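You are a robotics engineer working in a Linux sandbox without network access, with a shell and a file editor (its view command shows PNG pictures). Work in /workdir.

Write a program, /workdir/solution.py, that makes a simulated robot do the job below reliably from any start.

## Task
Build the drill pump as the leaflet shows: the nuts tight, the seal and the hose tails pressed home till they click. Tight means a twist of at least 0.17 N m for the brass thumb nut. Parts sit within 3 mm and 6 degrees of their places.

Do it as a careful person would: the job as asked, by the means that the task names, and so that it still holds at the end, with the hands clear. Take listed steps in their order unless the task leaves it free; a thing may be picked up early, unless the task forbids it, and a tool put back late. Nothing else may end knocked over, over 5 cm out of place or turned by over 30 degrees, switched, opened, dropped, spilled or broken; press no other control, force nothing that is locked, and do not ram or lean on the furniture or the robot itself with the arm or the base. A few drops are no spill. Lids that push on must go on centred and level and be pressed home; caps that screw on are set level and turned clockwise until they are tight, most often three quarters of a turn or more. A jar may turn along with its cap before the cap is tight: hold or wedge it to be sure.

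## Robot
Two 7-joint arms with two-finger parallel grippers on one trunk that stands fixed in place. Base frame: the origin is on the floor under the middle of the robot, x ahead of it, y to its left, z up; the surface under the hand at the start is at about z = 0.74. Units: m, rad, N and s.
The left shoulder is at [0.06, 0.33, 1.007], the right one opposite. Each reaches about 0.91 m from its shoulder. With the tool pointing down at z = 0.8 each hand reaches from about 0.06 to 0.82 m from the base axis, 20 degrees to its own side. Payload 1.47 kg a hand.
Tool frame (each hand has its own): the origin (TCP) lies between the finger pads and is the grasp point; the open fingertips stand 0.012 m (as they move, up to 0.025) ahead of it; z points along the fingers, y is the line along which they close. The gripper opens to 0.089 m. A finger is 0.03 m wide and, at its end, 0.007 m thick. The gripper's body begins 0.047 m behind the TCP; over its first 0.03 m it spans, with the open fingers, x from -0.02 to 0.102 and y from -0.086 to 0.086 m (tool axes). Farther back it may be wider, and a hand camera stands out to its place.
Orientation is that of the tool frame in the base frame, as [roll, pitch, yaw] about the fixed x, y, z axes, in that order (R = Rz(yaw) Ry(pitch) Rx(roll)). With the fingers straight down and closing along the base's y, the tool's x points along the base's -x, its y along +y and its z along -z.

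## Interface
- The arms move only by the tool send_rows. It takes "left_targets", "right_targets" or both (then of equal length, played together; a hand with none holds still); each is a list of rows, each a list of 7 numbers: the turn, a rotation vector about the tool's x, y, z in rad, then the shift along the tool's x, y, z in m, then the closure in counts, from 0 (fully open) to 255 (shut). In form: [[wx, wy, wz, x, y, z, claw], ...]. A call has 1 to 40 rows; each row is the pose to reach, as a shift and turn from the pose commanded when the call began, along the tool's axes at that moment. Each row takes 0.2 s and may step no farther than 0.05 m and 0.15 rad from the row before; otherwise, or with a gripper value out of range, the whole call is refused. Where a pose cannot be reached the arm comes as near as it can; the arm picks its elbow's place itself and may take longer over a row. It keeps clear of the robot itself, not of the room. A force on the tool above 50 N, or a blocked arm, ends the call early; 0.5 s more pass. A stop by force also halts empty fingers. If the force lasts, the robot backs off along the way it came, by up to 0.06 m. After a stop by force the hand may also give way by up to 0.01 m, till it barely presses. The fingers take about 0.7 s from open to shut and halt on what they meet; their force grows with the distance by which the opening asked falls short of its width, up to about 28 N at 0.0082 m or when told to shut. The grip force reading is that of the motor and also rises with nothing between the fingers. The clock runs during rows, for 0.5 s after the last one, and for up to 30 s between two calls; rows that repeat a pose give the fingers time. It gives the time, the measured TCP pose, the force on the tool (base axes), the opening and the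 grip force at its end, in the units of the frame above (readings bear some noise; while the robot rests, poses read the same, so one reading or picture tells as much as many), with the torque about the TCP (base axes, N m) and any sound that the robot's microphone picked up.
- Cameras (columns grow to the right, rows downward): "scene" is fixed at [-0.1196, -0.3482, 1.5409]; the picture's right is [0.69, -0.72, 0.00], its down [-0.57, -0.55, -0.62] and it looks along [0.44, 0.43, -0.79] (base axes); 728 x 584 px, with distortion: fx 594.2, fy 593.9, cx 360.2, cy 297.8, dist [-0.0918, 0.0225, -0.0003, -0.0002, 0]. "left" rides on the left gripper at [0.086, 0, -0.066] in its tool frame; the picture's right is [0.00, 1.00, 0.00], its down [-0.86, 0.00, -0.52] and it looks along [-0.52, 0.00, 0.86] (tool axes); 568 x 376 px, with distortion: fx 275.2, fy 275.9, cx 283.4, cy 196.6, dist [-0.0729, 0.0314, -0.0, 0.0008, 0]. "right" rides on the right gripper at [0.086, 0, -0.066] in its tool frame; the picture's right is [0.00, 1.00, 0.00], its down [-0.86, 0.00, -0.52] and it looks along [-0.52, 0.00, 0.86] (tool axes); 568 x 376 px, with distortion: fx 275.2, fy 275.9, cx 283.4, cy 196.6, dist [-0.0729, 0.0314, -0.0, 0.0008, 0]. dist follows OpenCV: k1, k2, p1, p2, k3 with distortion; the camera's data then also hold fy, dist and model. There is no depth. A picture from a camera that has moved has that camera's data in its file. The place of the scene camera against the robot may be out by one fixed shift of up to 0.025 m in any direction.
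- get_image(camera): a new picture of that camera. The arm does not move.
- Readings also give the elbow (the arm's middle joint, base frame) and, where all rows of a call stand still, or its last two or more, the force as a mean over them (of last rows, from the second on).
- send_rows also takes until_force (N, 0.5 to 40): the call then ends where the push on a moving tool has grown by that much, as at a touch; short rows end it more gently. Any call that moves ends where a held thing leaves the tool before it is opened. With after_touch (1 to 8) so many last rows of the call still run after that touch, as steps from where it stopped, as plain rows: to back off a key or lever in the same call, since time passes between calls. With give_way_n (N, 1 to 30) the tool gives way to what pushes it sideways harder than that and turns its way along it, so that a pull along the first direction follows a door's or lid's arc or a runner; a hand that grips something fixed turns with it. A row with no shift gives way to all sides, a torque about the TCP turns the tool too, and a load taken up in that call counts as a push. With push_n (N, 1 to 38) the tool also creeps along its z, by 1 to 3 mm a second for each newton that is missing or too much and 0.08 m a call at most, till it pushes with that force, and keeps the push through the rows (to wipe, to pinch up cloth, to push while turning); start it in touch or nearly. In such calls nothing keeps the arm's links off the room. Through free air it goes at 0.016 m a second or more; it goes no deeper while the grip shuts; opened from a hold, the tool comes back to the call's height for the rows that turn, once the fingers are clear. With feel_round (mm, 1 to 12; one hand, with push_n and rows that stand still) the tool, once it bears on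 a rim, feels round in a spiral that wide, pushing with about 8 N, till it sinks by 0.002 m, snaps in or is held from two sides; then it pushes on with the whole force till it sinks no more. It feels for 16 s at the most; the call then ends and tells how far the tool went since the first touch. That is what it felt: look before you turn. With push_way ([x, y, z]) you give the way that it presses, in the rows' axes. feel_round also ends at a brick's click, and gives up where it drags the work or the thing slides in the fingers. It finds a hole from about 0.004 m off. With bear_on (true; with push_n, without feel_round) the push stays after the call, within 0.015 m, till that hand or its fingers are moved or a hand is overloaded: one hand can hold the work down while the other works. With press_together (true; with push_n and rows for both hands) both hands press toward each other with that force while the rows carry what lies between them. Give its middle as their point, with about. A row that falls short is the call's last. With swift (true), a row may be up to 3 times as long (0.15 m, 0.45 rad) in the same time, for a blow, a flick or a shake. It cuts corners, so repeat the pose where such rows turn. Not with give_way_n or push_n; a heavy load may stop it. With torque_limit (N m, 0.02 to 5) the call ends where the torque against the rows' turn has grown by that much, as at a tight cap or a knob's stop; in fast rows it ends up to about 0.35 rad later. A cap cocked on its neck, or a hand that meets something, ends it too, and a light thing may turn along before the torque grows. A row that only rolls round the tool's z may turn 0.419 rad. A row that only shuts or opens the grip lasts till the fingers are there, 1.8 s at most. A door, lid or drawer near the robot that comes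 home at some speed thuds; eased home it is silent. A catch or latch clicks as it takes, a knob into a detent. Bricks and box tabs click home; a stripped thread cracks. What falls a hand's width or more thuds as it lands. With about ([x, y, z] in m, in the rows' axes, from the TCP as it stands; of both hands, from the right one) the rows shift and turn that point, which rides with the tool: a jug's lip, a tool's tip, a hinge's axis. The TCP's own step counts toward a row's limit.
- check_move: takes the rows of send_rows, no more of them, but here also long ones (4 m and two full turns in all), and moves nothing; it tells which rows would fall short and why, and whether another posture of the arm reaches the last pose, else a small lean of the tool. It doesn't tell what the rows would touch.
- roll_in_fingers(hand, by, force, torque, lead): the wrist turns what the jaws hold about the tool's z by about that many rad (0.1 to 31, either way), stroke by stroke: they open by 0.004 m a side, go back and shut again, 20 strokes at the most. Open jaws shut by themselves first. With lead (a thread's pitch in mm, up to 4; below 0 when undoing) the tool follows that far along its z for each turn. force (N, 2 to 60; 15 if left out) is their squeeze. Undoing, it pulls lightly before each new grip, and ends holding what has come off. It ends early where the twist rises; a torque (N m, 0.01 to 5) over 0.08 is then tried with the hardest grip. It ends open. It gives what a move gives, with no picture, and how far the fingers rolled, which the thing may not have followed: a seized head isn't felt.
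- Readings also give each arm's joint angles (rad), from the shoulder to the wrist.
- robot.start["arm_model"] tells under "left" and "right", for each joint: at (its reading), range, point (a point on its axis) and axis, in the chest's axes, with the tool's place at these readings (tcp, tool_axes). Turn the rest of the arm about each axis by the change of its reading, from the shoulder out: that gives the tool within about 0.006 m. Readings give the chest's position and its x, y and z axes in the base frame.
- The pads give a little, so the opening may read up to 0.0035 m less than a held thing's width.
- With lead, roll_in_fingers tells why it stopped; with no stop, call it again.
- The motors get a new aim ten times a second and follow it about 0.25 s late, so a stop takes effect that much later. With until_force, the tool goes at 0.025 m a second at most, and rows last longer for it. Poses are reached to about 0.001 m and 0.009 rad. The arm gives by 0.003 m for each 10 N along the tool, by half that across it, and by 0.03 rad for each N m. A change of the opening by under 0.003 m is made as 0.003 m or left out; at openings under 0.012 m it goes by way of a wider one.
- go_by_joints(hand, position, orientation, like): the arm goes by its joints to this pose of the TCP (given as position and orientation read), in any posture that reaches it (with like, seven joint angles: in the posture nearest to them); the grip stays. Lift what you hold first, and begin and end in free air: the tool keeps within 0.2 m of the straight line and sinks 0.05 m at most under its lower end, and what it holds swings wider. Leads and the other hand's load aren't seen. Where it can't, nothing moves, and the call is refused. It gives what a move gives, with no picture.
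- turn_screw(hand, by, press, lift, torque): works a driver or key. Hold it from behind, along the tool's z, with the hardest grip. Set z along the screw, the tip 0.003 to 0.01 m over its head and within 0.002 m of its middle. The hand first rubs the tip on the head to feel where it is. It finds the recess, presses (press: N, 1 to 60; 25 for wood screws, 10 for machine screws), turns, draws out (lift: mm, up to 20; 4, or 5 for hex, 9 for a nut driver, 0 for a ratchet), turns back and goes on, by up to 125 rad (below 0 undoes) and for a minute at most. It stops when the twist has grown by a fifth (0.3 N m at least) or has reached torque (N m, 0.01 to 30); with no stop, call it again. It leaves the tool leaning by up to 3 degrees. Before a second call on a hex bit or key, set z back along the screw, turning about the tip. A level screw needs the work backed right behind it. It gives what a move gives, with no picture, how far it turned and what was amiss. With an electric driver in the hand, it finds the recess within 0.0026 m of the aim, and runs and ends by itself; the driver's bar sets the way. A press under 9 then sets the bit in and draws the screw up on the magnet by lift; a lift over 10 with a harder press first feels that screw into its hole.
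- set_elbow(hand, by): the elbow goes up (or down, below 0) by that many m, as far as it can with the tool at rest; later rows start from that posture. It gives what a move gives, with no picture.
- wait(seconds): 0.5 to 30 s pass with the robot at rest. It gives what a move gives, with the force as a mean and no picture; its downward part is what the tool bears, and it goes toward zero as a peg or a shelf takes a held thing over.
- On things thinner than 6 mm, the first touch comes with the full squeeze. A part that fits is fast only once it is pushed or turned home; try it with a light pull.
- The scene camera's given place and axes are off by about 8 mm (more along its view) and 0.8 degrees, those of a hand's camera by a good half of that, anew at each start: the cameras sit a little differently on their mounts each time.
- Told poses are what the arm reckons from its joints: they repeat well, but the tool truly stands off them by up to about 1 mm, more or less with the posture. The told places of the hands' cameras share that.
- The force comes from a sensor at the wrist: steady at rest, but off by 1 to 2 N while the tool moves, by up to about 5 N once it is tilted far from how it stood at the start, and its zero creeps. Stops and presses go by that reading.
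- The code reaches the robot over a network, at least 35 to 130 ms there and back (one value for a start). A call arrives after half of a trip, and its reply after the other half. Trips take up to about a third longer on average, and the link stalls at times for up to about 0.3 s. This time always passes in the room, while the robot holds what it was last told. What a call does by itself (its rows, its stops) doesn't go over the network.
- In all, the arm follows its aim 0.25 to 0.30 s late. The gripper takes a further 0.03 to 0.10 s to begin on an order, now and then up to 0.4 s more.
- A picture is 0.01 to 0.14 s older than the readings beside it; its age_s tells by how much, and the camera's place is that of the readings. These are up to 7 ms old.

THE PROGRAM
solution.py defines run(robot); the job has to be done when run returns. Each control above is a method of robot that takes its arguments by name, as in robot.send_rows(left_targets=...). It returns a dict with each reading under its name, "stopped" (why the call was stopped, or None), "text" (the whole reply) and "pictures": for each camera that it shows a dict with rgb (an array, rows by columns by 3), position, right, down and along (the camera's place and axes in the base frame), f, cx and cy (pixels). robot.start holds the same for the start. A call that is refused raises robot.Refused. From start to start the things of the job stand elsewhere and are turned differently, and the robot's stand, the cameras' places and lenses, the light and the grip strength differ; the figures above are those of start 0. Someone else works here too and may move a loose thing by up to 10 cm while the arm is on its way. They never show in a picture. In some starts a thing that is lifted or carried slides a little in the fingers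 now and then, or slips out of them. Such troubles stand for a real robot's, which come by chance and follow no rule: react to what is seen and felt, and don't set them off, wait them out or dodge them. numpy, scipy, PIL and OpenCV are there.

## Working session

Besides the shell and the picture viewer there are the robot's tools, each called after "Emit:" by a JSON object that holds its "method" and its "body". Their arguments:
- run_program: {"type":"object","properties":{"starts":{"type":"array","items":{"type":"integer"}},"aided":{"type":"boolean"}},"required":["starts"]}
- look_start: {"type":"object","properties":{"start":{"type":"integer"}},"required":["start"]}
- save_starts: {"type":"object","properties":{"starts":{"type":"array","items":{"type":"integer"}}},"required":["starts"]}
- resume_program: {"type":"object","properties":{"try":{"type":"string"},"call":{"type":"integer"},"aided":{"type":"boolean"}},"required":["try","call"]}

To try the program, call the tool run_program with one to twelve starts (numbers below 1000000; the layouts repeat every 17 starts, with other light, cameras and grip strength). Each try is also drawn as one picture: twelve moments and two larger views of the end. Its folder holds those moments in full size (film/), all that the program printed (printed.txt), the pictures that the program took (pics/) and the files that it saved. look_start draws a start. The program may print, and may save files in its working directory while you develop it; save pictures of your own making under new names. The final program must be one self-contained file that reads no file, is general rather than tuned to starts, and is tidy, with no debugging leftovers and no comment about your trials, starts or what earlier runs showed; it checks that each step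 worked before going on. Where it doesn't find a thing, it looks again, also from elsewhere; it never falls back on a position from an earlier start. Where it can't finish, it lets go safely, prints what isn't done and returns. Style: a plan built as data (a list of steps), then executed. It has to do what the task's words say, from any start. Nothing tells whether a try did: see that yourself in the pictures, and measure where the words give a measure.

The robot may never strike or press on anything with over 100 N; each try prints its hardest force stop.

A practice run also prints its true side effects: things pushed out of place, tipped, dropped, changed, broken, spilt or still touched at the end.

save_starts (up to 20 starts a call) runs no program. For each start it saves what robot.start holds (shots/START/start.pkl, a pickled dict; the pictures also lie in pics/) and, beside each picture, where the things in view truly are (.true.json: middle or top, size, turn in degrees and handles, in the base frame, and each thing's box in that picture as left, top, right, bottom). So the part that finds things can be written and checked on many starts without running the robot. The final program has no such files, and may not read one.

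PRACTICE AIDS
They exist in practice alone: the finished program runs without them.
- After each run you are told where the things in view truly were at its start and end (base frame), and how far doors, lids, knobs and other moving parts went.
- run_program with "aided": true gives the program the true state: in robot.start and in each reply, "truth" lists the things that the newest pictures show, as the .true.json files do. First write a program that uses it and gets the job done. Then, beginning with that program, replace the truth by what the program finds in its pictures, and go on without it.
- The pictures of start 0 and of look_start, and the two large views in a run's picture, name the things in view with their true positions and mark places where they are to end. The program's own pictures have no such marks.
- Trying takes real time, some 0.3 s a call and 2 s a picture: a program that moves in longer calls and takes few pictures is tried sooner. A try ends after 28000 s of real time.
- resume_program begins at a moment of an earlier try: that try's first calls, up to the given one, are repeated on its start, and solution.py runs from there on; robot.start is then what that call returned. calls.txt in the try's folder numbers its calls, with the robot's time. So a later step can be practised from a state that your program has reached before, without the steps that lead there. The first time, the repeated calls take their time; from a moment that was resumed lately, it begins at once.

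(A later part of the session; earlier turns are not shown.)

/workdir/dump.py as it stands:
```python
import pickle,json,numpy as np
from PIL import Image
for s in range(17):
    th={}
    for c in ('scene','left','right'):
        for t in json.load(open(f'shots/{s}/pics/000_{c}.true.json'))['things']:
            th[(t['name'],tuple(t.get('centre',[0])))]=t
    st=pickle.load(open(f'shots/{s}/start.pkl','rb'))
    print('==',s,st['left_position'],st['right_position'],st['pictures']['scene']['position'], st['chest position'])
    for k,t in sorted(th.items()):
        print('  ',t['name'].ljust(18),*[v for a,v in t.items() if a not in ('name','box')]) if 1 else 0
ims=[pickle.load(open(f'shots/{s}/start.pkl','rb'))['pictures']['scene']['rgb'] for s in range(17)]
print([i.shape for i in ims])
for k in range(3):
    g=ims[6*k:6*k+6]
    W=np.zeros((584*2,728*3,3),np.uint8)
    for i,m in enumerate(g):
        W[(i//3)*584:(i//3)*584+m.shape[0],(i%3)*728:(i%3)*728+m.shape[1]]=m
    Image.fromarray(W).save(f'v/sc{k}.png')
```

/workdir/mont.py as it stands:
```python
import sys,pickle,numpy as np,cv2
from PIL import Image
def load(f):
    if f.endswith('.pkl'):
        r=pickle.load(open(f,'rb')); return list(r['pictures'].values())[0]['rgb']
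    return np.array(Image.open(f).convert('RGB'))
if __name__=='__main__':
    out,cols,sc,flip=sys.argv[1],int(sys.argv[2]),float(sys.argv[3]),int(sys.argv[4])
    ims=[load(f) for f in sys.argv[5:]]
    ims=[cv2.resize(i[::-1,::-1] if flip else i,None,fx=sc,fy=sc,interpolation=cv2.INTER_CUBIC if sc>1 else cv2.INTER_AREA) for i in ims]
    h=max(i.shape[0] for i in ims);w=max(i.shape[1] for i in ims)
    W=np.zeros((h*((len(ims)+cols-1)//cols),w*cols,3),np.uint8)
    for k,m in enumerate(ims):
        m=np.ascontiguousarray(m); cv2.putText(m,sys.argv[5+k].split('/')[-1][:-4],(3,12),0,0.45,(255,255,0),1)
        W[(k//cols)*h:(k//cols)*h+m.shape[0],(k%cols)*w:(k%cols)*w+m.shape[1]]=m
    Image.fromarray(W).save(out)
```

View /workdir/runs/003_start0/film.png

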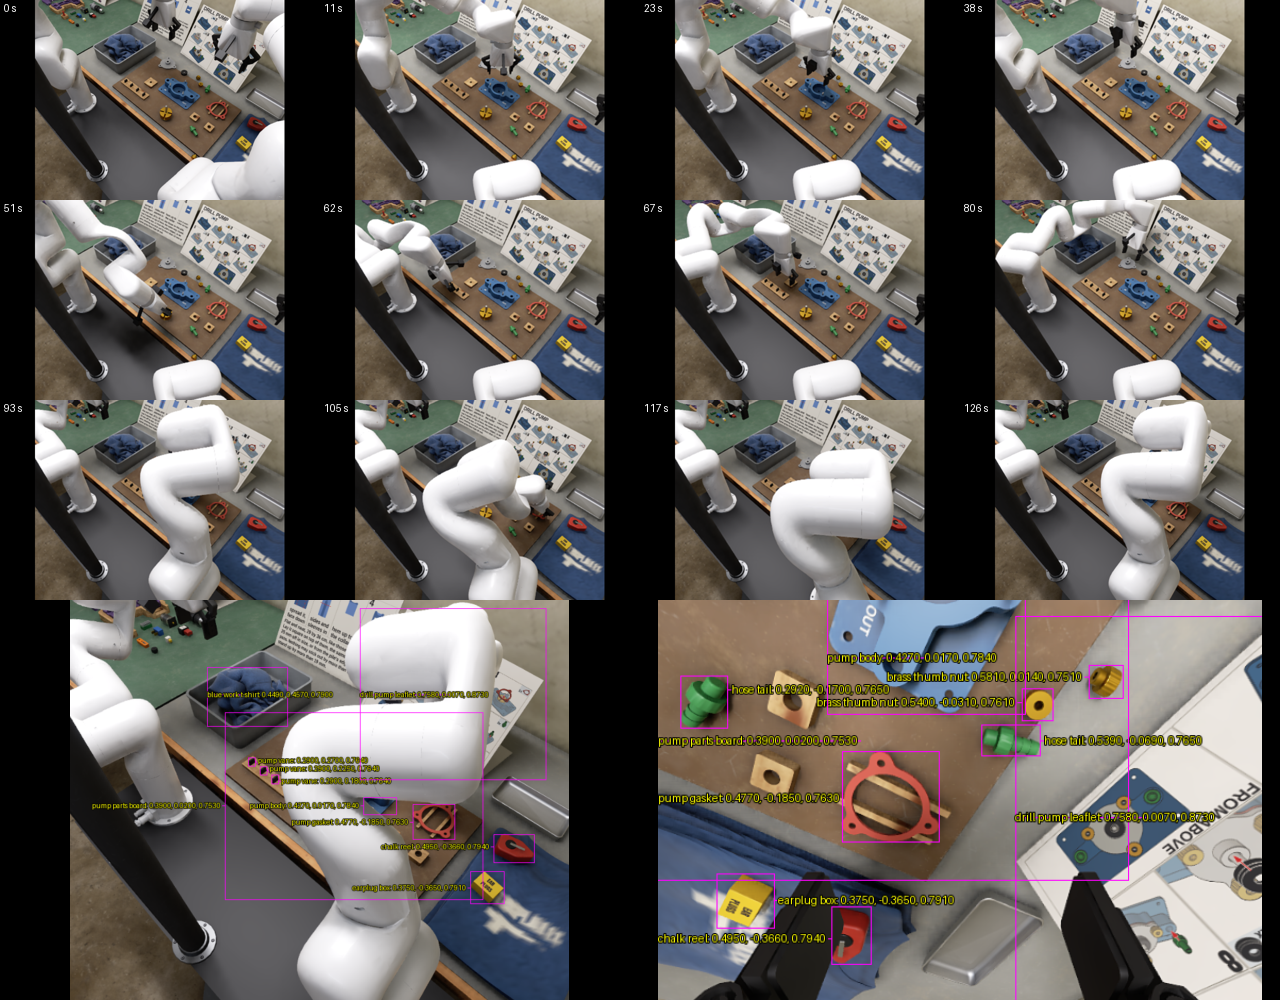

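```bash
cd /workdir; cat > t.py <<'E'
import pickle,glob
L=[]
for f in glob.glob('runs/003_start0/*.pkl'):
    r=pickle.load(open(f,'rb')); L.append((r['state']['time_s'],f.split('/')[-1],r['truth']))
for t,f,tr in sorted(L):
    th=tr if isinstance(tr,list) else tr
    print(t,f,[(x['name'][:9],x['centre'],x['yaw'],x['tilt']) for x in th if x['name'] in('pump body','hose tail')])
print(th[0])
E
python3 t.py; R=runs/003_start0;python3 mont.py v/a.png 3 1.15 0 $R/{body3,body7,rotor0,rotor1,rotor2,vanes0,cover0,cover1,seal0,gasket0,tail0,nut1}.pkl
```

```text
5.2 body0.pkl [('hose tail', [0.541, -0.075, 0.764], 17.0, 90), ('hose tail', [0.298, -0.172, 0.764], -110.0, 90), ('pump body', [0.426, 0.02, 0.784], -90.0, 0)]
7.7 body1.pkl [('hose tail', [0.541, -0.075, 0.764], 17.0, 90), ('hose tail', [0.298, -0.172, 0.764], -110.0, 90), ('pump body', [0.426, 0.02, 0.784], -90.0, 0)]
11.1 body2.pkl [('hose tail', [0.541, -0.075, 0.764], 17.0, 90), ('hose tail', [0.298, -0.172, 0.764], -110.0, 90), ('pump body', [0.426, 0.02, 0.784], -90.0, 0)]
14.4 body3.pkl [('hose tail', [0.541, -0.075, 0.764], 17.0, 90), ('hose tail', [0.298, -0.172, 0.764], -110.0, 90), ('pump body', [0.426, 0.02, 0.784], -90.0, 0)]
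17.7 body4.pkl [('hose tail', [0.541, -0.075, 0.764], 17.0, 90), ('hose tail', [0.298, -0.172, 0.764], -110.0, 90), ('pump body', [0.426, 0.02, 0.784], -90.0, 0)]
21.1 body5.pkl [('hose tail', [0.541, -0.075, 0.764], 17.0, 90), ('hose tail', [0.298, -0.172, 0.764], -110.0, 90), ('pump body', [0.426, 0.02, 0.784], -90.0, 0)]
24.4 body6.pkl [('hose tail', [0.541, -0.075, 0.764], 17.0, 90), ('hose tail', [0.298, -0.172, 0.764], -110.0, 90), ('pump body', [0.426, 0.02, 0.784], -90.0, 0)]
27.4 body7.pkl [('hose tail', [0.541, -0.075, 0.764], 17.0, 90), ('hose tail', [0.298, -0.172, 0.764], -110.0, 90), ('pump body', [0.426, 0.02, 0.784], -90.0, 0)]
30.9 body8.pkl [('hose tail', [0.541, -0.075, 0.764], 17.0, 90), ('hose tail', [0.298, -0.172, 0.764], -110.0, 90), ('pump body', [0.426, 0.02, 0.784], -90.0, 0)]
34.2 body9.pkl [('hose tail', [0.541, -0.075, 0.764], 17.0, 90), ('hose tail', [0.298, -0.172, 0.764], -110.0, 90), ('pump body', [0.426, 0.02, 0.784], -90.0, 0)]
41.7 rotor0.pkl [('hose tail', [0.541, -0.075, 0.764], 17.0, 90), ('hose tail', [0.298, -0.172, 0.764], -110.0, 90), ('pump body', [0.426, 0.02, 0.784], -90.0, 0)]
45.4 rotor1.pkl [('hose tail', [0.541, -0.075, 0.764], 17.0, 90), ('hose tail', [0.298, -0.172, 0.764], -110.0, 90), ('pump body', [0.426, 0.02, 0.784], -90.0, 0)]
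51.9 rotor2.pkl [('hose tail', [0.541, -0.075, 0.764], 17.0, 90), ('hose tail', [0.298, -0.172, 0.764], -110.0, 90), ('pump body', [0.426, 0.02, 0.784], -90.0, 0)]
58.2 vanes0.pkl [('hose tail', [0.541, -0.075, 0.764], 17.0, 90), ('hose tail', [0.298, -0.172, 0.764], -110.0, 90), ('pump body', [0.426, 0.02, 0.784], -90.0, 0)]
63.3 vanes1.pkl [('hose tail', [0.541, -0.075, 0.764], 17.0, 90), ('hose tail', [0.298, -0.172, 0.764], -110.0, 90), ('pump body', [0.426, 0.02, 0.784], -90.0, 0)]
67.0 hold0.pkl [('hose tail', [0.541, -0.075, 0.764], 17.0, 90), ('hose tail', [0.298, -0.172, 0.764], -110.0, 90), ('pump body', [0.426, 0.02, 0.784], -90.0, 0)]
70.8 cover0.pkl [('hose tail', [0.541, -0.075, 0.764], 17.0, 90), ('hose tail', [0.298, -0.172, 0.764], -110.0, 90), ('pump body', [0.426, 0.02, 0.784], -90.0, 0)]
75.3 cover1.pkl [('hose tail', [0.541, -0.075, 0.764], 17.0, 90), ('hose tail', [0.298, -0.172, 0.764], -110.0, 90), ('pump body', [0.426, 0.02, 0.784], -90.0, 0)]
80.6 cover2.pkl [('hose tail', [0.541, -0.075, 0.764], 17.0, 90), ('hose tail', [0.298, -0.172, 0.764], -110.0, 90), ('pump body', [0.426, 0.02, 0.784], -90.0, 0)]
83.7 seal0.pkl [('hose tail', [0.541, -0.075, 0.764], 17.0, 90), ('hose tail', [0.298, -0.172, 0.764], -110.0, 90), ('pump body', [0.426, 0.02, 0.784], -90.0, 0)]
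93.9 rbody0.pkl [('hose tail', [0.541, -0.075, 0.764], 17.0, 90), ('hose tail', [0.298, -0.172, 0.764], -110.0, 90), ('pump body', [0.426, 0.02, 0.784], -90.0, 0)]
98.4 rbody1.pkl [('hose tail', [0.541, -0.075, 0.764], 17.0, 90), ('hose tail', [0.298, -0.172, 0.764], -110.0, 90), ('pump body', [0.426, 0.02, 0.784], -90.0, 0)]
103.0 rbody2.pkl [('hose tail', [0.541, -0.075, 0.764], 17.0, 90), ('hose tail', [0.298, -0.172, 0.764], -110.0, 90), ('pump body', [0.426, 0.02, 0.784], -90.0, 0)]
106.1 gasket0.pkl [('hose tail', [0.539, -0.069, 0.765], 106.0, 90), ('hose tail', [0.292, -0.17, 0.765], 160.0, 90), ('pump body', [0.427, 0.017, 0.784], -89.0, 0)]
110.7 gasket1.pkl [('hose tail', [0.539, -0.069, 0.765], 106.0, 90), ('hose tail', [0.292, -0.17, 0.765], 160.0, 90), ('pump body', [0.427, 0.017, 0.784], -89.0, 0)]
113.2 hold1.pkl [('hose tail', [0.539, -0.069, 0.765], 106.0, 90), ('hose tail', [0.292, -0.17, 0.765], 160.0, 90), ('pump body', [0.427, 0.017, 0.784], -89.0, 0)]
117.1 tail0.pkl [('hose tail', [0.539, -0.069, 0.765], 106.0, 90), ('hose tail', [0.292, -0.17, 0.765], 160.0, 90)]
120.3 nut0.pkl [('hose tail', [0.539, -0.069, 0.765], 106.0, 90), ('hose tail', [0.292, -0.17, 0.765], 160.0, 90)]
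124.0 nut1.pkl [('hose tail', [0.539, -0.069, 0.765], 106.0, 90), ('hose tail', [0.292, -0.17, 0.765], 160.0, 90), ('pump body', [0.427, 0.017, 0.784], -89.0, 0)]
{'name': 'pump rotor', 'centre': [0.277, -0.025, 0.791], 'size': [0.056, 0.056, 0.079], 'yaw': 117.0, 'tilt': 0, 'foot_top_z': [0.752, 0.831]}
```

View /workdir/v/a.png

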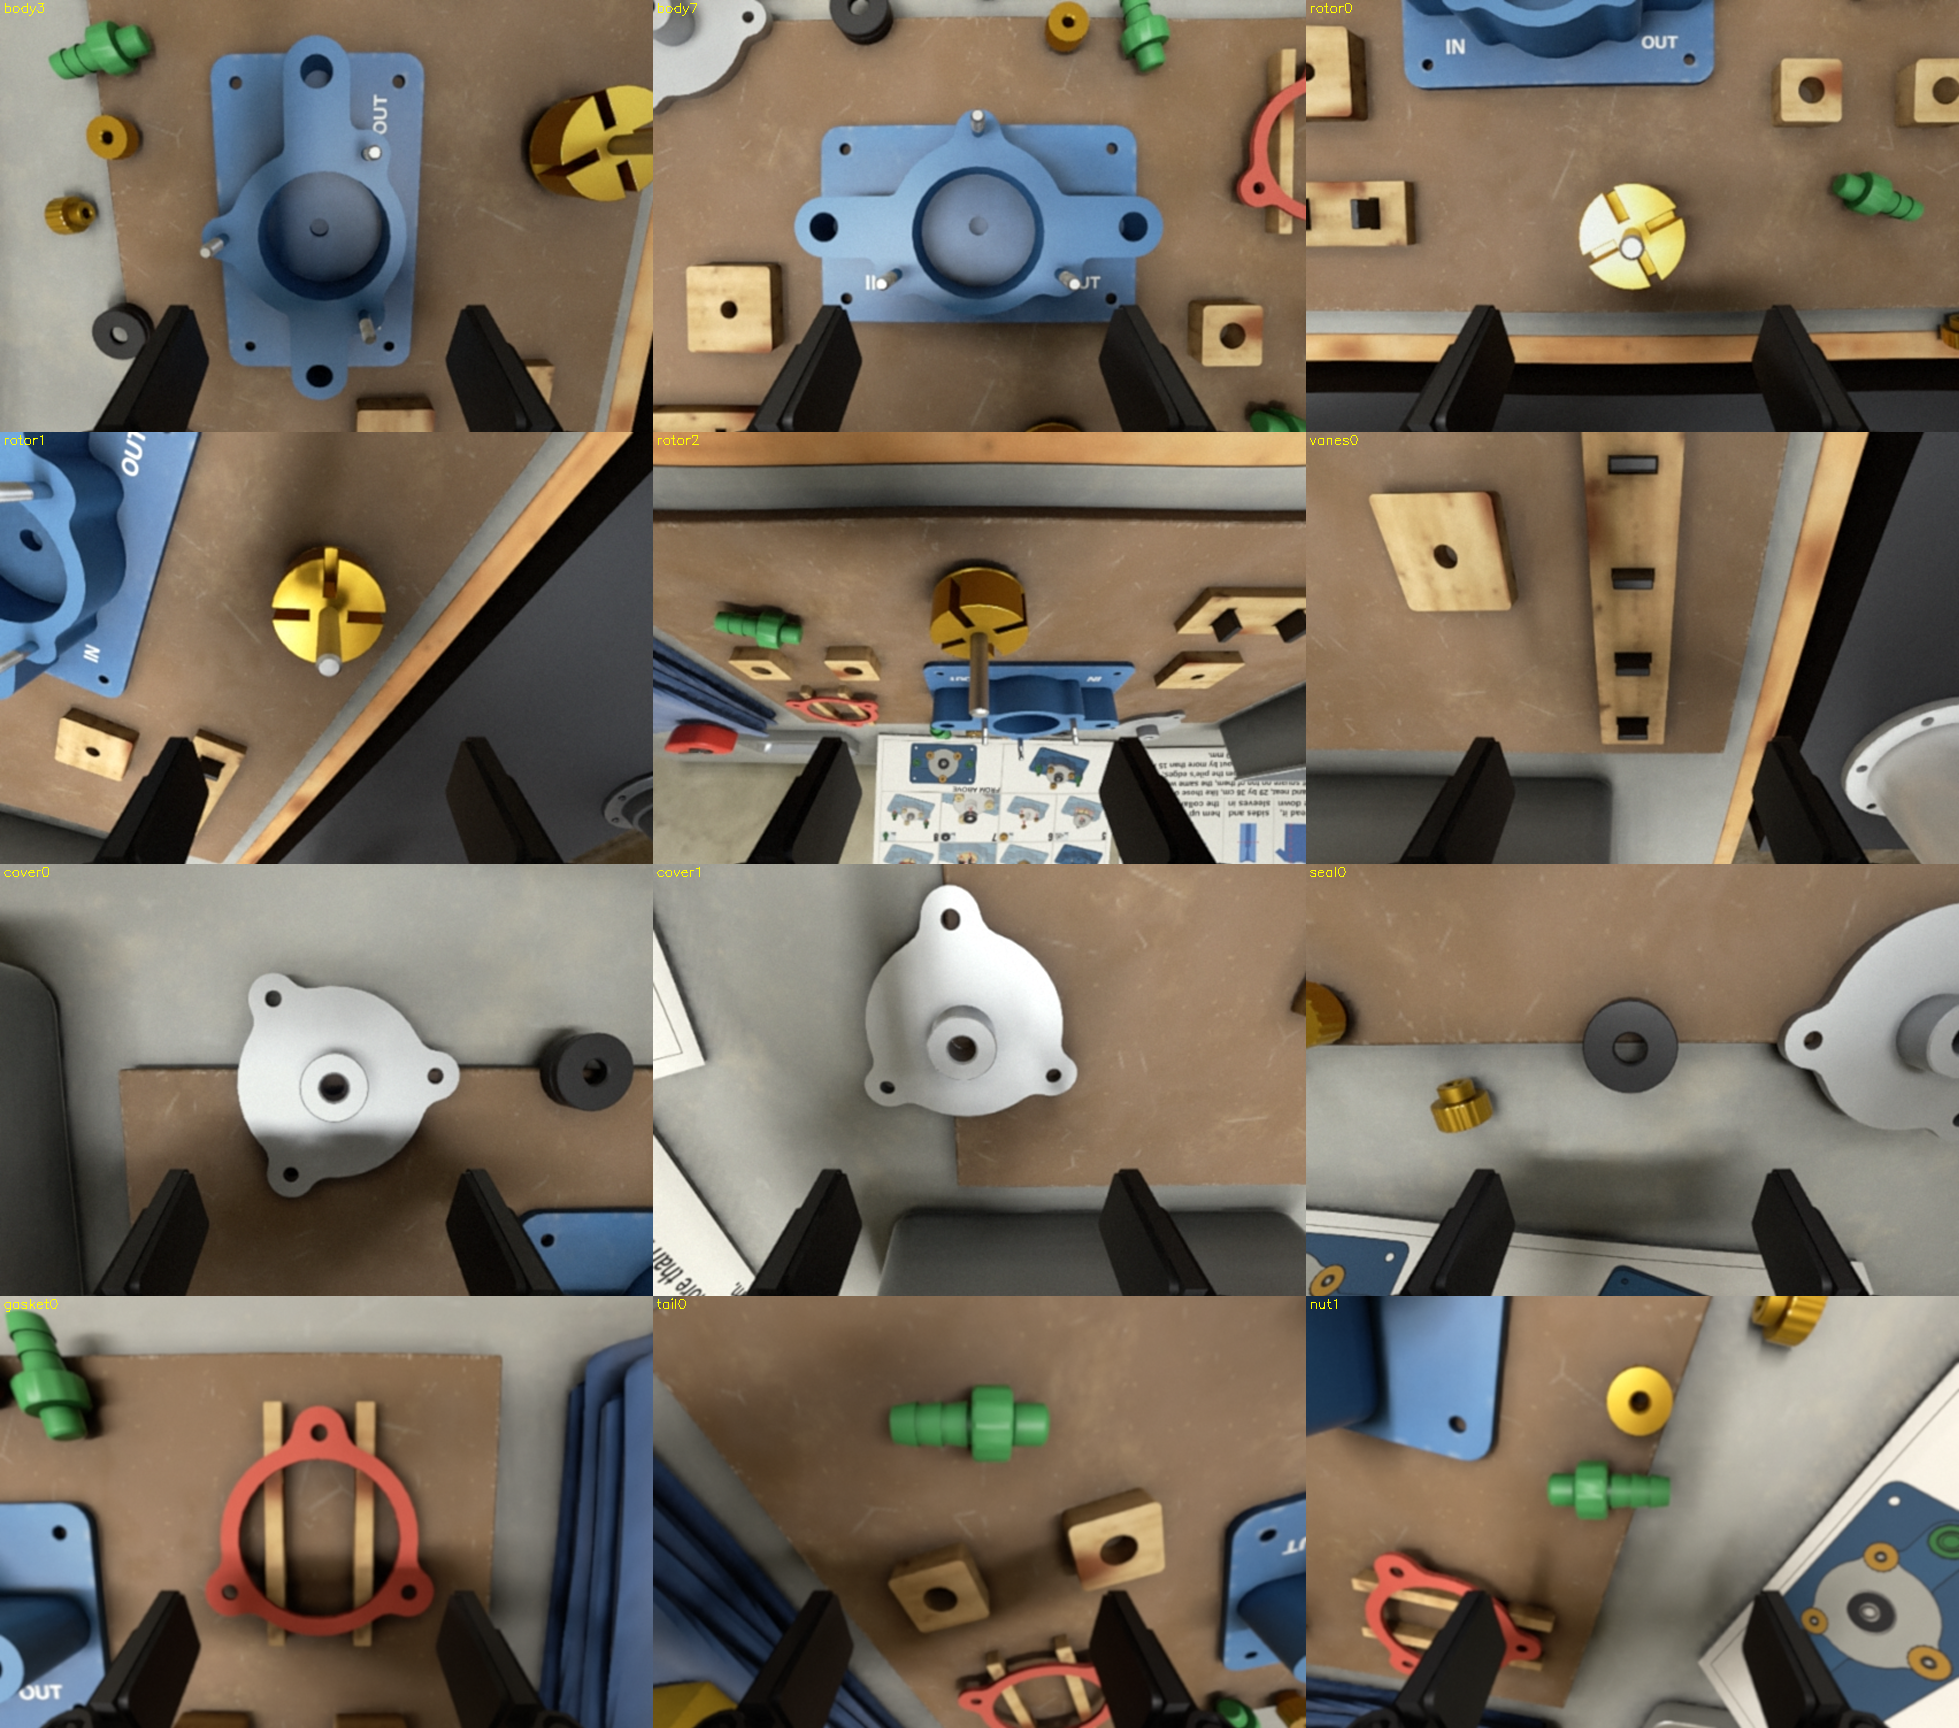

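```bash
cd /workdir
cat > t.py <<'E'
import pickle,numpy as np,cv2
from scipy.optimize import least_squares
from scipy.spatial.transform import Rotation as Rot
from PIL import Image
def load(n):
    r=pickle.load(open(f'runs/003_start0/{n}.pkl','rb')); return list(r['pictures'].values())[0],r['state']
def proj(p,X):
    R=np.array([p['right'],p['down'],p['along']]); c=(X-p['position'])@R.T
    x,y=c[...,0]/c[...,2],c[...,1]/c[...,2]; k1,k2,p1,p2,k3=p['dist']; r=x*x+y*y; g=1+k1*r+k2*r*r
    return np.stack([p['f']*(x*g+2*p1*x*y+p2*(r+2*x*x))+p['cx'],p['fy']*(y*g+p1*(r+2*y*y)+2*p2*x*y)+p['cy']],-1)
def rect(n,c,z,h,res):
    p,_=load(n); g=np.arange(-h,h,res); X=np.stack(np.broadcast_arrays(c[0]-g[:,None],c[1]-g[None,:],z),-1)
    uv=proj(p,X).astype(np.float32); im=cv2.remap(p['rgb'],uv[...,0],uv[...,1],cv2.INTER_CUBIC)
    for k in np.arange(-round(h*100),round(h*100)+1):
        i=int(round((k*.01+h)/res)); 
        if 0<=i<len(g):
            a=0.5 if k==0 else 0.2
            im[i]=im[i]*(1-a)+a*255; im[:,i]=im[:,i]*(1-a)+a*255
    return im
if __name__=='__main__':
    Image.fromarray(np.hstack([rect('body7',(0.42,0.02),0.790,0.1,0.00022),rect('body7',(0.42,0.02),0.757,0.1,0.00022)])).save('v/a.png')
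    for n in ['body0','body3','body7','rbody0','rbody2']:
        p,s=load(n); h='left' if n[0]=='b' else 'right'
        Rt=Rot.from_euler('xyz',s[h+'_orientation']).as_matrix()
        print(np.round(Rt.T@(p['position']-s[h+'_position']),4),np.round(Rt.T@np.array([p['right'],p['down'],p['along']]).T,4).T.tolist())
E
python3 t.py
```

```text
[ 0.0862 -0.     -0.0664] [[-0.0018, 1.0, -0.0001], [-0.8562, -0.0015, -0.5166], [-0.5166, -0.0009, 0.8562]]
[ 0.0866 -0.0004 -0.0665] [[-0.002, 1.0, -0.0013], [-0.8563, -0.0024, -0.5165], [-0.5165, 0.0001, 0.8563]]
[ 0.0865 -0.0001 -0.0664] [[-0.0013, 1.0, -0.001], [-0.856, -0.0016, -0.5169], [-0.5169, 0.0001, 0.856]]
[ 0.0865 -0.0002 -0.0663] [[-0.0016, 1.0, -0.0005], [-0.8565, -0.0016, -0.5162], [-0.5162, -0.0005, 0.8565]]
[ 0.0861  0.0005 -0.0661] [[-0.0019, 1.0, 0.0003], [-0.8556, -0.0016, -0.5175], [-0.5175, -0.0011, 0.8557]]
```

View /workdir/v/a.png

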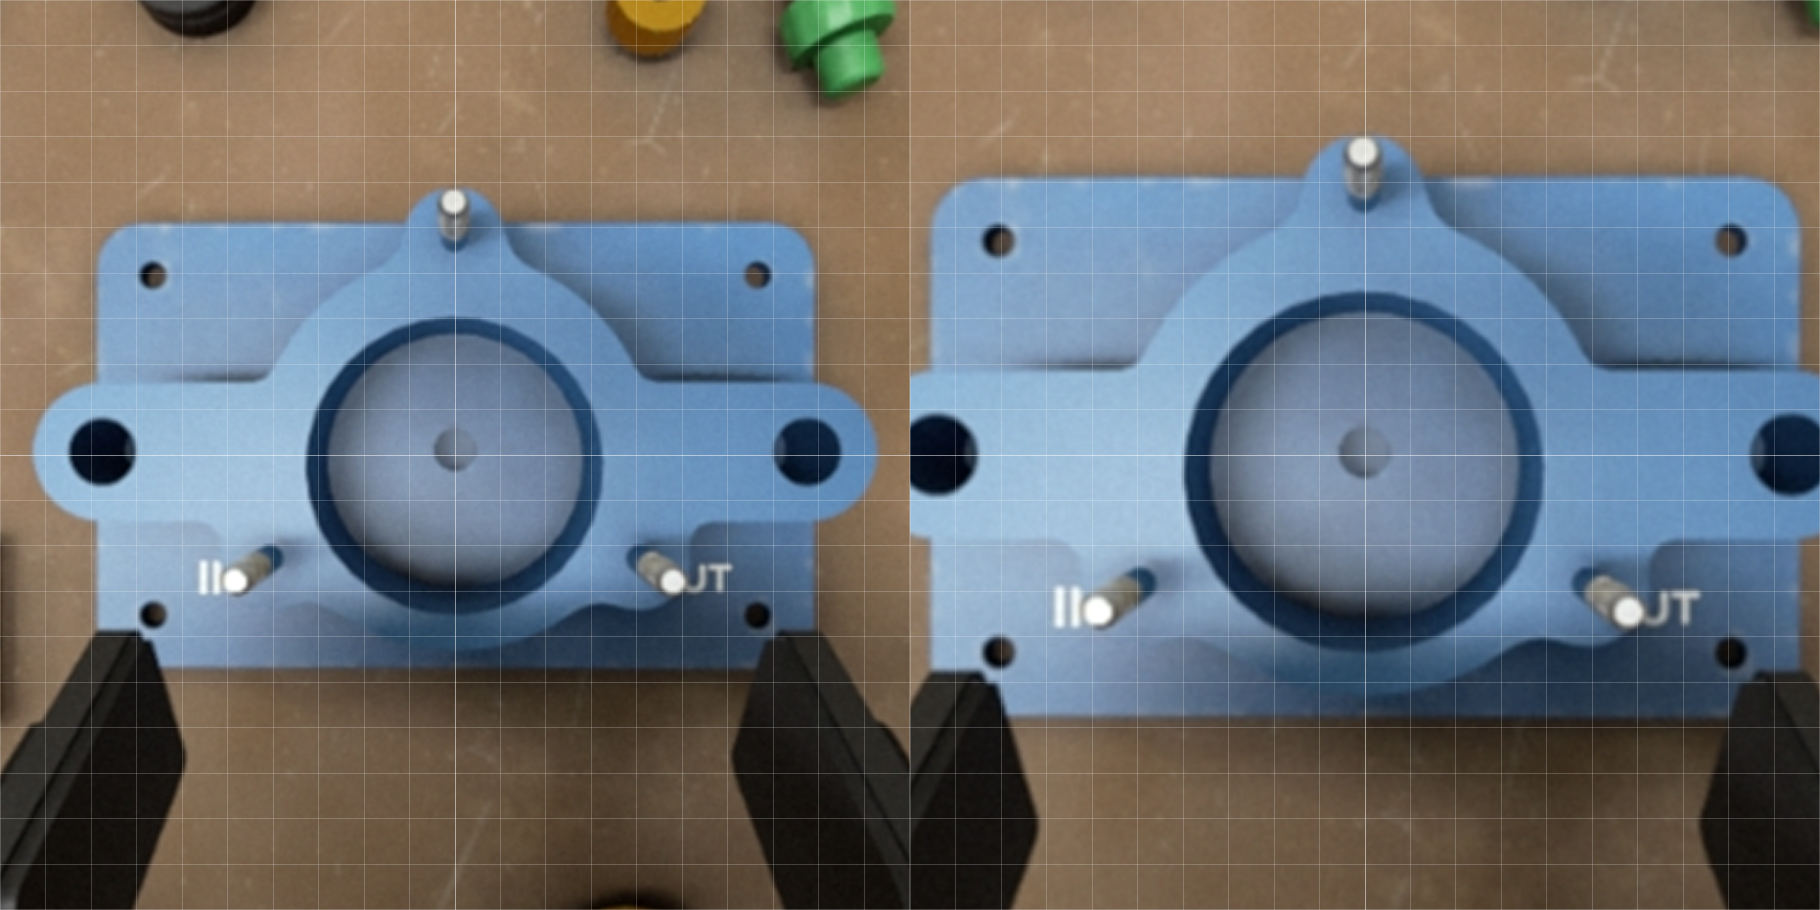

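```bash
cd /workdir; cat > meas.py <<'E'
import pickle,numpy as np,cv2,sys
from scipy.optimize import least_squares
from scipy.spatial.transform import Rotation as Rot
from PIL import Image
def rv(w): return Rot.from_rotvec(w).as_matrix()
class View:
    def __init__(s,f):
        r=pickle.load(open(f,'rb')); s.name=f.split('/')[-1][:-4]
        s.hand,p=list(r['pictures'].items())[0]; s.p=p; s.st=r['state']; s.truth=r.get('truth')
        s.R0=np.array([p['right'],p['down'],p['along']]); u,_,v=np.linalg.svd(s.R0); s.R0=u@v; s.c0=np.array(p['position'])
        s.img=cv2.GaussianBlur(p['rgb'].astype(np.float32),(0,0),0.6); s.cal(np.zeros(6))
        g=p['rgb'].max(2); m=np.zeros(g.shape,np.uint8)
        cv2.fillPoly(m,[np.array([[135,258],[165,258],[190,305],[150,376],[65,376]]),np.array([[398,258],[430,258],[505,376],[415,376],[378,305]])],1); s.hide=m>0
    def cal(s,d):
        s.R=rv(d[:3])@s.R0; s.c=s.c0+s.R0.T@d[3:]
    def proj(s,X):
        p=s.p; c=(X-s.c)@s.R.T
        x,y=c[...,0]/c[...,2],c[...,1]/c[...,2]; k1,k2,p1,p2,k3=p['dist']; r=x*x+y*y; g=1+k1*r+k2*r*r
        return np.stack([p['f']*(x*g+2*p1*x*y+p2*(r+2*x*x))+p['cx'],p['fy']*(y*g+p1*(r+2*y*y)+2*p2*x*y)+p['cy']],-1)
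    def edges(s,uv,n,rng):
        t=np.arange(-rng-1,rng+1.01,0.5); P=(uv[:,None]+t[None,:,None]*n[:,None]).astype(np.float32)
        v=cv2.remap(s.img,P[...,0],P[...,1],cv2.INTER_CUBIC); g=np.linalg.norm(v[:,2:]-v[:,:-2],axis=2); t=t[1:-1]
        pk=np.zeros_like(g); pk[:,1:-1]=g[:,1:-1]*((g[:,1:-1]>=g[:,2:])&(g[:,1:-1]>=g[:,:-2]))
        i=np.clip(np.argmax(np.sqrt(pk)*np.exp(-.5*(t/rng)**2),1),1,len(t)-2); a=np.arange(len(g))
        l,c,r=g[a,i-1],g[a,i],g[a,i+1]; off=t[i]+0.5*np.clip(0.5*(l-r)/np.minimum(l-2*c+r,-1e-6),-1,1)
        return off,pk[a,i]
def ring(x,y,z,r,a0=0,a1=360,n=36):
    a=np.radians(a0+(a1-a0)*(np.arange(n)+.5)/n); return np.c_[x+r*np.cos(a),y+r*np.sin(a),z+0*a],np.c_[-np.sin(a),np.cos(a),0*a]
def line(p,q,n=16):
    p,q=np.array(p,float),np.array(q,float); t=((np.arange(n)+.5)/n)[:,None]; return p+t*(q-p),np.tile((q-p)/np.linalg.norm(q-p),(n,1))
def flanks(x,y,z0,z1,r0,r1,eye,n=8):
    a=np.arctan2(eye[1]-y,eye[0]-x); d=np.hypot(eye[0]-x,eye[1]-y); k=(r1-r0)/(z1-z0); c=np.clip((r0+k*(eye[2]-z0))/d,-1,1); b=np.arccos(c)
    return [line([x+r0*np.cos(a+s*b),y+r0*np.sin(a+s*b),z0],[x+r1*np.cos(a+s*b),y+r1*np.sin(a+s*b),z1],n) for s in(1,-1)]
def cyl(P,x,y,z0,z1,r,m=0.4): return (np.hypot(P[...,0]-x,P[...,1]-y)<r-m)&(P[...,2]>z0+m)&(P[...,2]<z1-m)
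def box(P,x0,x1,y0,y1,z0,z1,m=0.4): return (P[...,0]>x0+m)&(P[...,0]<x1-m)&(P[...,1]>y0+m)&(P[...,1]<y1-m)&(P[...,2]>z0+m)&(P[...,2]<z1-m)
class NS(dict):
    __getattr__=dict.__getitem__
def measure(model,par,free,views,cal,freecal=(),ranges=(6,4,3,2,1.5,1.5),out='v/a.png',zoom=2,half=130,thr=6,cols=3):
    par=NS(par); cal={h:np.array(c,float) for h,c in cal.items()}
    def unpack(x):
        p=NS(par); p.update(zip(free,x)); c=dict(cal)
        for i,h in enumerate(freecal): c[h]=x[len(free)+6*i:len(free)+6*i+6]/1000
        return p,c
    def pts(p,v):
        R=rv(np.radians([0,0,p.yaw]))@rv(np.radians([0,p.get('tilt',0),0])); o=np.array([p.X,p.Y,p.Z]); eye=R.T@(v.c*1000-o)
        E,ins=model(p,eye); P=np.vstack([e[0] for e in E]); T=np.vstack([e[1] for e in E]); return (P@R.T+o)/1000,T@R.T,P,eye,ins
    x=np.r_[[par[k] for k in free],np.concatenate([cal[h]*1000 for h in freecal]) if freecal else []]; x0=x.copy()
    for rng in ranges:
        p,c=unpack(x); obs=[]
        for v in views:
            v.cal(c[v.hand]); W,T,P,eye,ins=pts(p,v); uv=v.proj(W); t=v.proj(W+T*1e-4)-uv; t/=np.linalg.norm(t,axis=1)[:,None]+1e-12; n=np.c_[-t[:,1],t[:,0]]
            d=eye-P; d/=np.linalg.norm(d,axis=1)[:,None]; ok=~ins(P[:,None]+d[:,None]*np.arange(.5,70,.7)[None,:,None]).any(1)
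            ok&=(uv[:,0]>6)&(uv[:,0]<561)&(uv[:,1]>6)&(uv[:,1]<369)
            ij=np.clip(uv,0,[567,375]).astype(int); ok&=~v.hide[ij[:,1],ij[:,0]]
            off,st=v.edges(uv,n,rng); w=ok*np.clip(st/thr-0.5,0,1); obs.append((uv+off[:,None]*n,n,w,ok))
        def res(x):
            p,c=unpack(x); r=[]
            for v,(q,n,w,ok) in zip(views,obs):
                v.cal(c[v.hand]); r.append((((v.proj(pts(p,v)[0])-q)*n).sum(1)*w)[w>0])
            return np.concatenate(r+[(x-x0)*0.02])
        s=least_squares(res,x,loss='cauchy',f_scale=max(0.3,rng/6),max_nfev=8,diff_step=None,x_scale=1.0); x=s.x
    p,c=unpack(x); sd=np.sqrt(np.diag(np.linalg.pinv(s.jac.T@s.jac)))*0.4
    print(' '.join(f'{k}={p[k]:.2f}({e:.2f})' for k,e in zip(free,sd))); print({h:np.round(c[h]*1000,2).tolist() for h in freecal})
    ims=[];txt=''
    for v,(q,n,w,ok) in zip(views,obs):
        v.cal(c[v.hand]); uv=v.proj(pts(p,v)[0]); r=((uv-q)*n).sum(1)[w>0]
        sh=np.linalg.lstsq(n[w>0][abs(r)<1],r[abs(r)<1],rcond=None)[0]
        txt+=f'{v.name}:{np.median(abs(r)):.2f}/{np.round(sh,2)} '
        m=uv[ok].mean(0); M=np.array([[zoom,0,zoom*(half-m[0])],[0,zoom,zoom*(half-m[1])]]); im=cv2.warpAffine(v.p['rgb'],M,(int(2*half*zoom),)*2,flags=cv2.INTER_CUBIC)
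        for a in uv[ok]@M[:,:2].T+M[:,2]: cv2.circle(im,(int(a[0]*16),int(a[1]*16)),16,(255,0,255),-1,cv2.LINE_AA,4)
        ims.append(im)
    print(txt)
    ims=ims[:2*cols]
    while len(ims)%cols and len(ims)>cols: ims.append(ims[0]*0)
    Image.fromarray(np.vstack([np.hstack(ims[i:i+cols]) for i in range(0,len(ims),cols)])).save(out)
    return p,c
E
cat > m_body.py <<'E'
from meas import *
def body(p,eye):
    E=[line([p.x0,-83,p.t],[p.x0,83,p.t],30),line([p.x1,-83,p.t],[p.x1,83,p.t],30)]
    st=[(p.s0,0),(p.s1x,p.s1y),(p.s1x,-p.s1y)]
    for s in(1,-1):
        E+=[line([p.x0+12,s*p.w,p.t],[p.x1-12,s*p.w,p.t],20),ring(p.hx0,s*p.hy,p.t,p.hr,n=12),ring(p.hx1,s*p.hy,p.t,p.hr,n=12),ring(p.px,s*p.py,p.h,p.pr,n=24),ring(p.px,s*p.py,p.h,p.ar,0 if s>0 else 180,180 if s>0 else 360,16)]
        E+=[line([p.px+k*p.ar,s*52,p.h],[p.px+k*p.ar,s*p.py,p.h],8) for k in(1,-1)]
        E+=[ring(p.ox,0,p.h,p.R,s*22,s*62,12)]
    E+=[ring(p.cx,0,p.h,p.cr,n=60),ring(p.cx,0,p.f,p.cr,n=40),ring(p.bx,0,p.f,p.br,n=16),ring(p.ox,0,p.h,p.R,150,210,12)]
    for (x,y),a in zip(st,(0,120,240)):
        E+=[ring(x,y,p.sz,p.tr,n=12),ring(x,y,p.h,p.er,a-55,a+55,10)]+flanks(x,y,p.h+8,p.sz-2,p.sr,p.sr,eye,6)
    def ins(P):
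        m=box(P,p.x0,p.x1,-p.w,p.w,0,p.t)|cyl(P,p.ox,0,0,p.h,p.R)|box(P,-p.ar,p.ar,-p.py,p.py,0,p.h)|cyl(P,0,p.py,0,p.h,p.ar)|cyl(P,0,-p.py,0,p.h,p.ar)
        for x,y in st: m|=cyl(P,x,y,0,p.h,p.er)|cyl(P,x,y,0,p.sz,p.sr)
        return m&~cyl(P,p.cx,0,p.f,99,p.cr,-.4)
    return E,ins
V=[View(f'runs/003_start0/{n}.pkl') for n in ['body0','body3','body7','body4','rbody2','rbody1','body1','body2','body5','body6','body8','body9','rbody0']]
par=dict(X=420,Y=20,Z=752,yaw=0,x0=-56,x1=60,w=95,t=5,hx0=-44,hx1=46,hy=80,hr=3.5,px=0,py=77.5,pr=7.3,ar=15,h=38,ox=0,R=43,cx=-3,cr=32.5,f=12,bx=0,br=5.3,s0=46,s1x=-23,s1y=40,sz=64,tr=2.5,sr=3.2,er=11)
cal={'left':np.zeros(6),'right':np.zeros(6)}
p,c=measure(body,par,['X','Y','Z','yaw','h','x0','x1'],V,cal,['left','right'],ranges=(12,9,6,4))
p,c=measure(body,p,[k for k in par if k not in('bx','sz')],V,c,['left','right'],ranges=(5,4,3,2,1.5),half=150)
pickle.dump(c,open('cal0.pkl','wb'))
E
time python3 m_body.py
```

```text
X=424.96(0.01) Y=20.00(0.01) Z=753.13(0.05) yaw=-0.07(0.03) h=38.69(0.04) x0=-58.07(0.02) x1=60.07(0.03)
{'left': [4.4, 2.65, -1.35, 0.3, -4.9, -0.45], 'right': [-3.97, -10.43, -2.68, 0.91, 0.08, -2.03]}
body0:0.38/[0.01 0.07] body3:0.35/[ 0.   -0.15] body7:0.42/[ 0.23 -0.14] body4:0.51/[ 0.02 -0.26] rbody2:0.88/[-0.48  0.16] rbody1:0.50/[ 0.09 -0.22] body1:0.31/[0.08 0.02] body2:0.44/[-0.36 -0.02] body5:0.40/[ 0.22 -0.06] body6:0.40/[ 0.02 -0.02] body8:0.39/[-0.12  0.02] body9:0.40/[0.05 0.22] rbody0:0.58/[ 0.33 -0.05] 
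X=424.91(0.06) Y=20.08(0.01) Z=752.73(0.07) yaw=0.19(0.04) x0=-57.78(0.07) x1=59.73(0.07) w=94.75(0.06) t=5.22(0.08) hx0=-43.98(0.08) hx1=45.89(0.08) hy=79.84(0.06) hr=3.36(0.02) px=-0.02(0.06) py=75.87(0.06) pr=7.11(0.02) ar=15.03(0.02) h=39.81(0.07) ox=-0.03(0.06) R=42.83(0.04) cx=-3.01(0.06) cr=31.95(0.03) f=13.61(0.11) br=5.19(0.04) s0=46.00(0.08) s1x=-22.91(0.06) s1y=39.82(0.04) tr=1.97(0.02) sr=2.94(0.02) er=10.91(0.03)
{'left': [2.55, 0.78, 2.58, 0.04, -4.55, 0.71], 'right': [-4.67, -16.09, 1.35, 0.14, 0.01, -1.11]}
body0:0.13/[0.07 0.07] body3:0.18/[-0.03 -0.01] body7:0.18/[ 0.11 -0.08] body4:0.17/[ 0.  -0.1] rbody2:0.92/[-0.45  0.25] rbody1:0.40/[-0.04 -0.38] body1:0.17/[0.06 0.12] body2:0.28/[-0.35 -0.17] body5:0.25/[ 0.3  -0.04] body6:0.17/[-0.01 -0.  ] body8:0.24/[-0.27 -0.05] body9:0.17/[0.05 0.1 ] rbody0:0.39/[0.35 0.06] 
real	0m26.629s
user	0m32.208s
sys	0m0.191s
```

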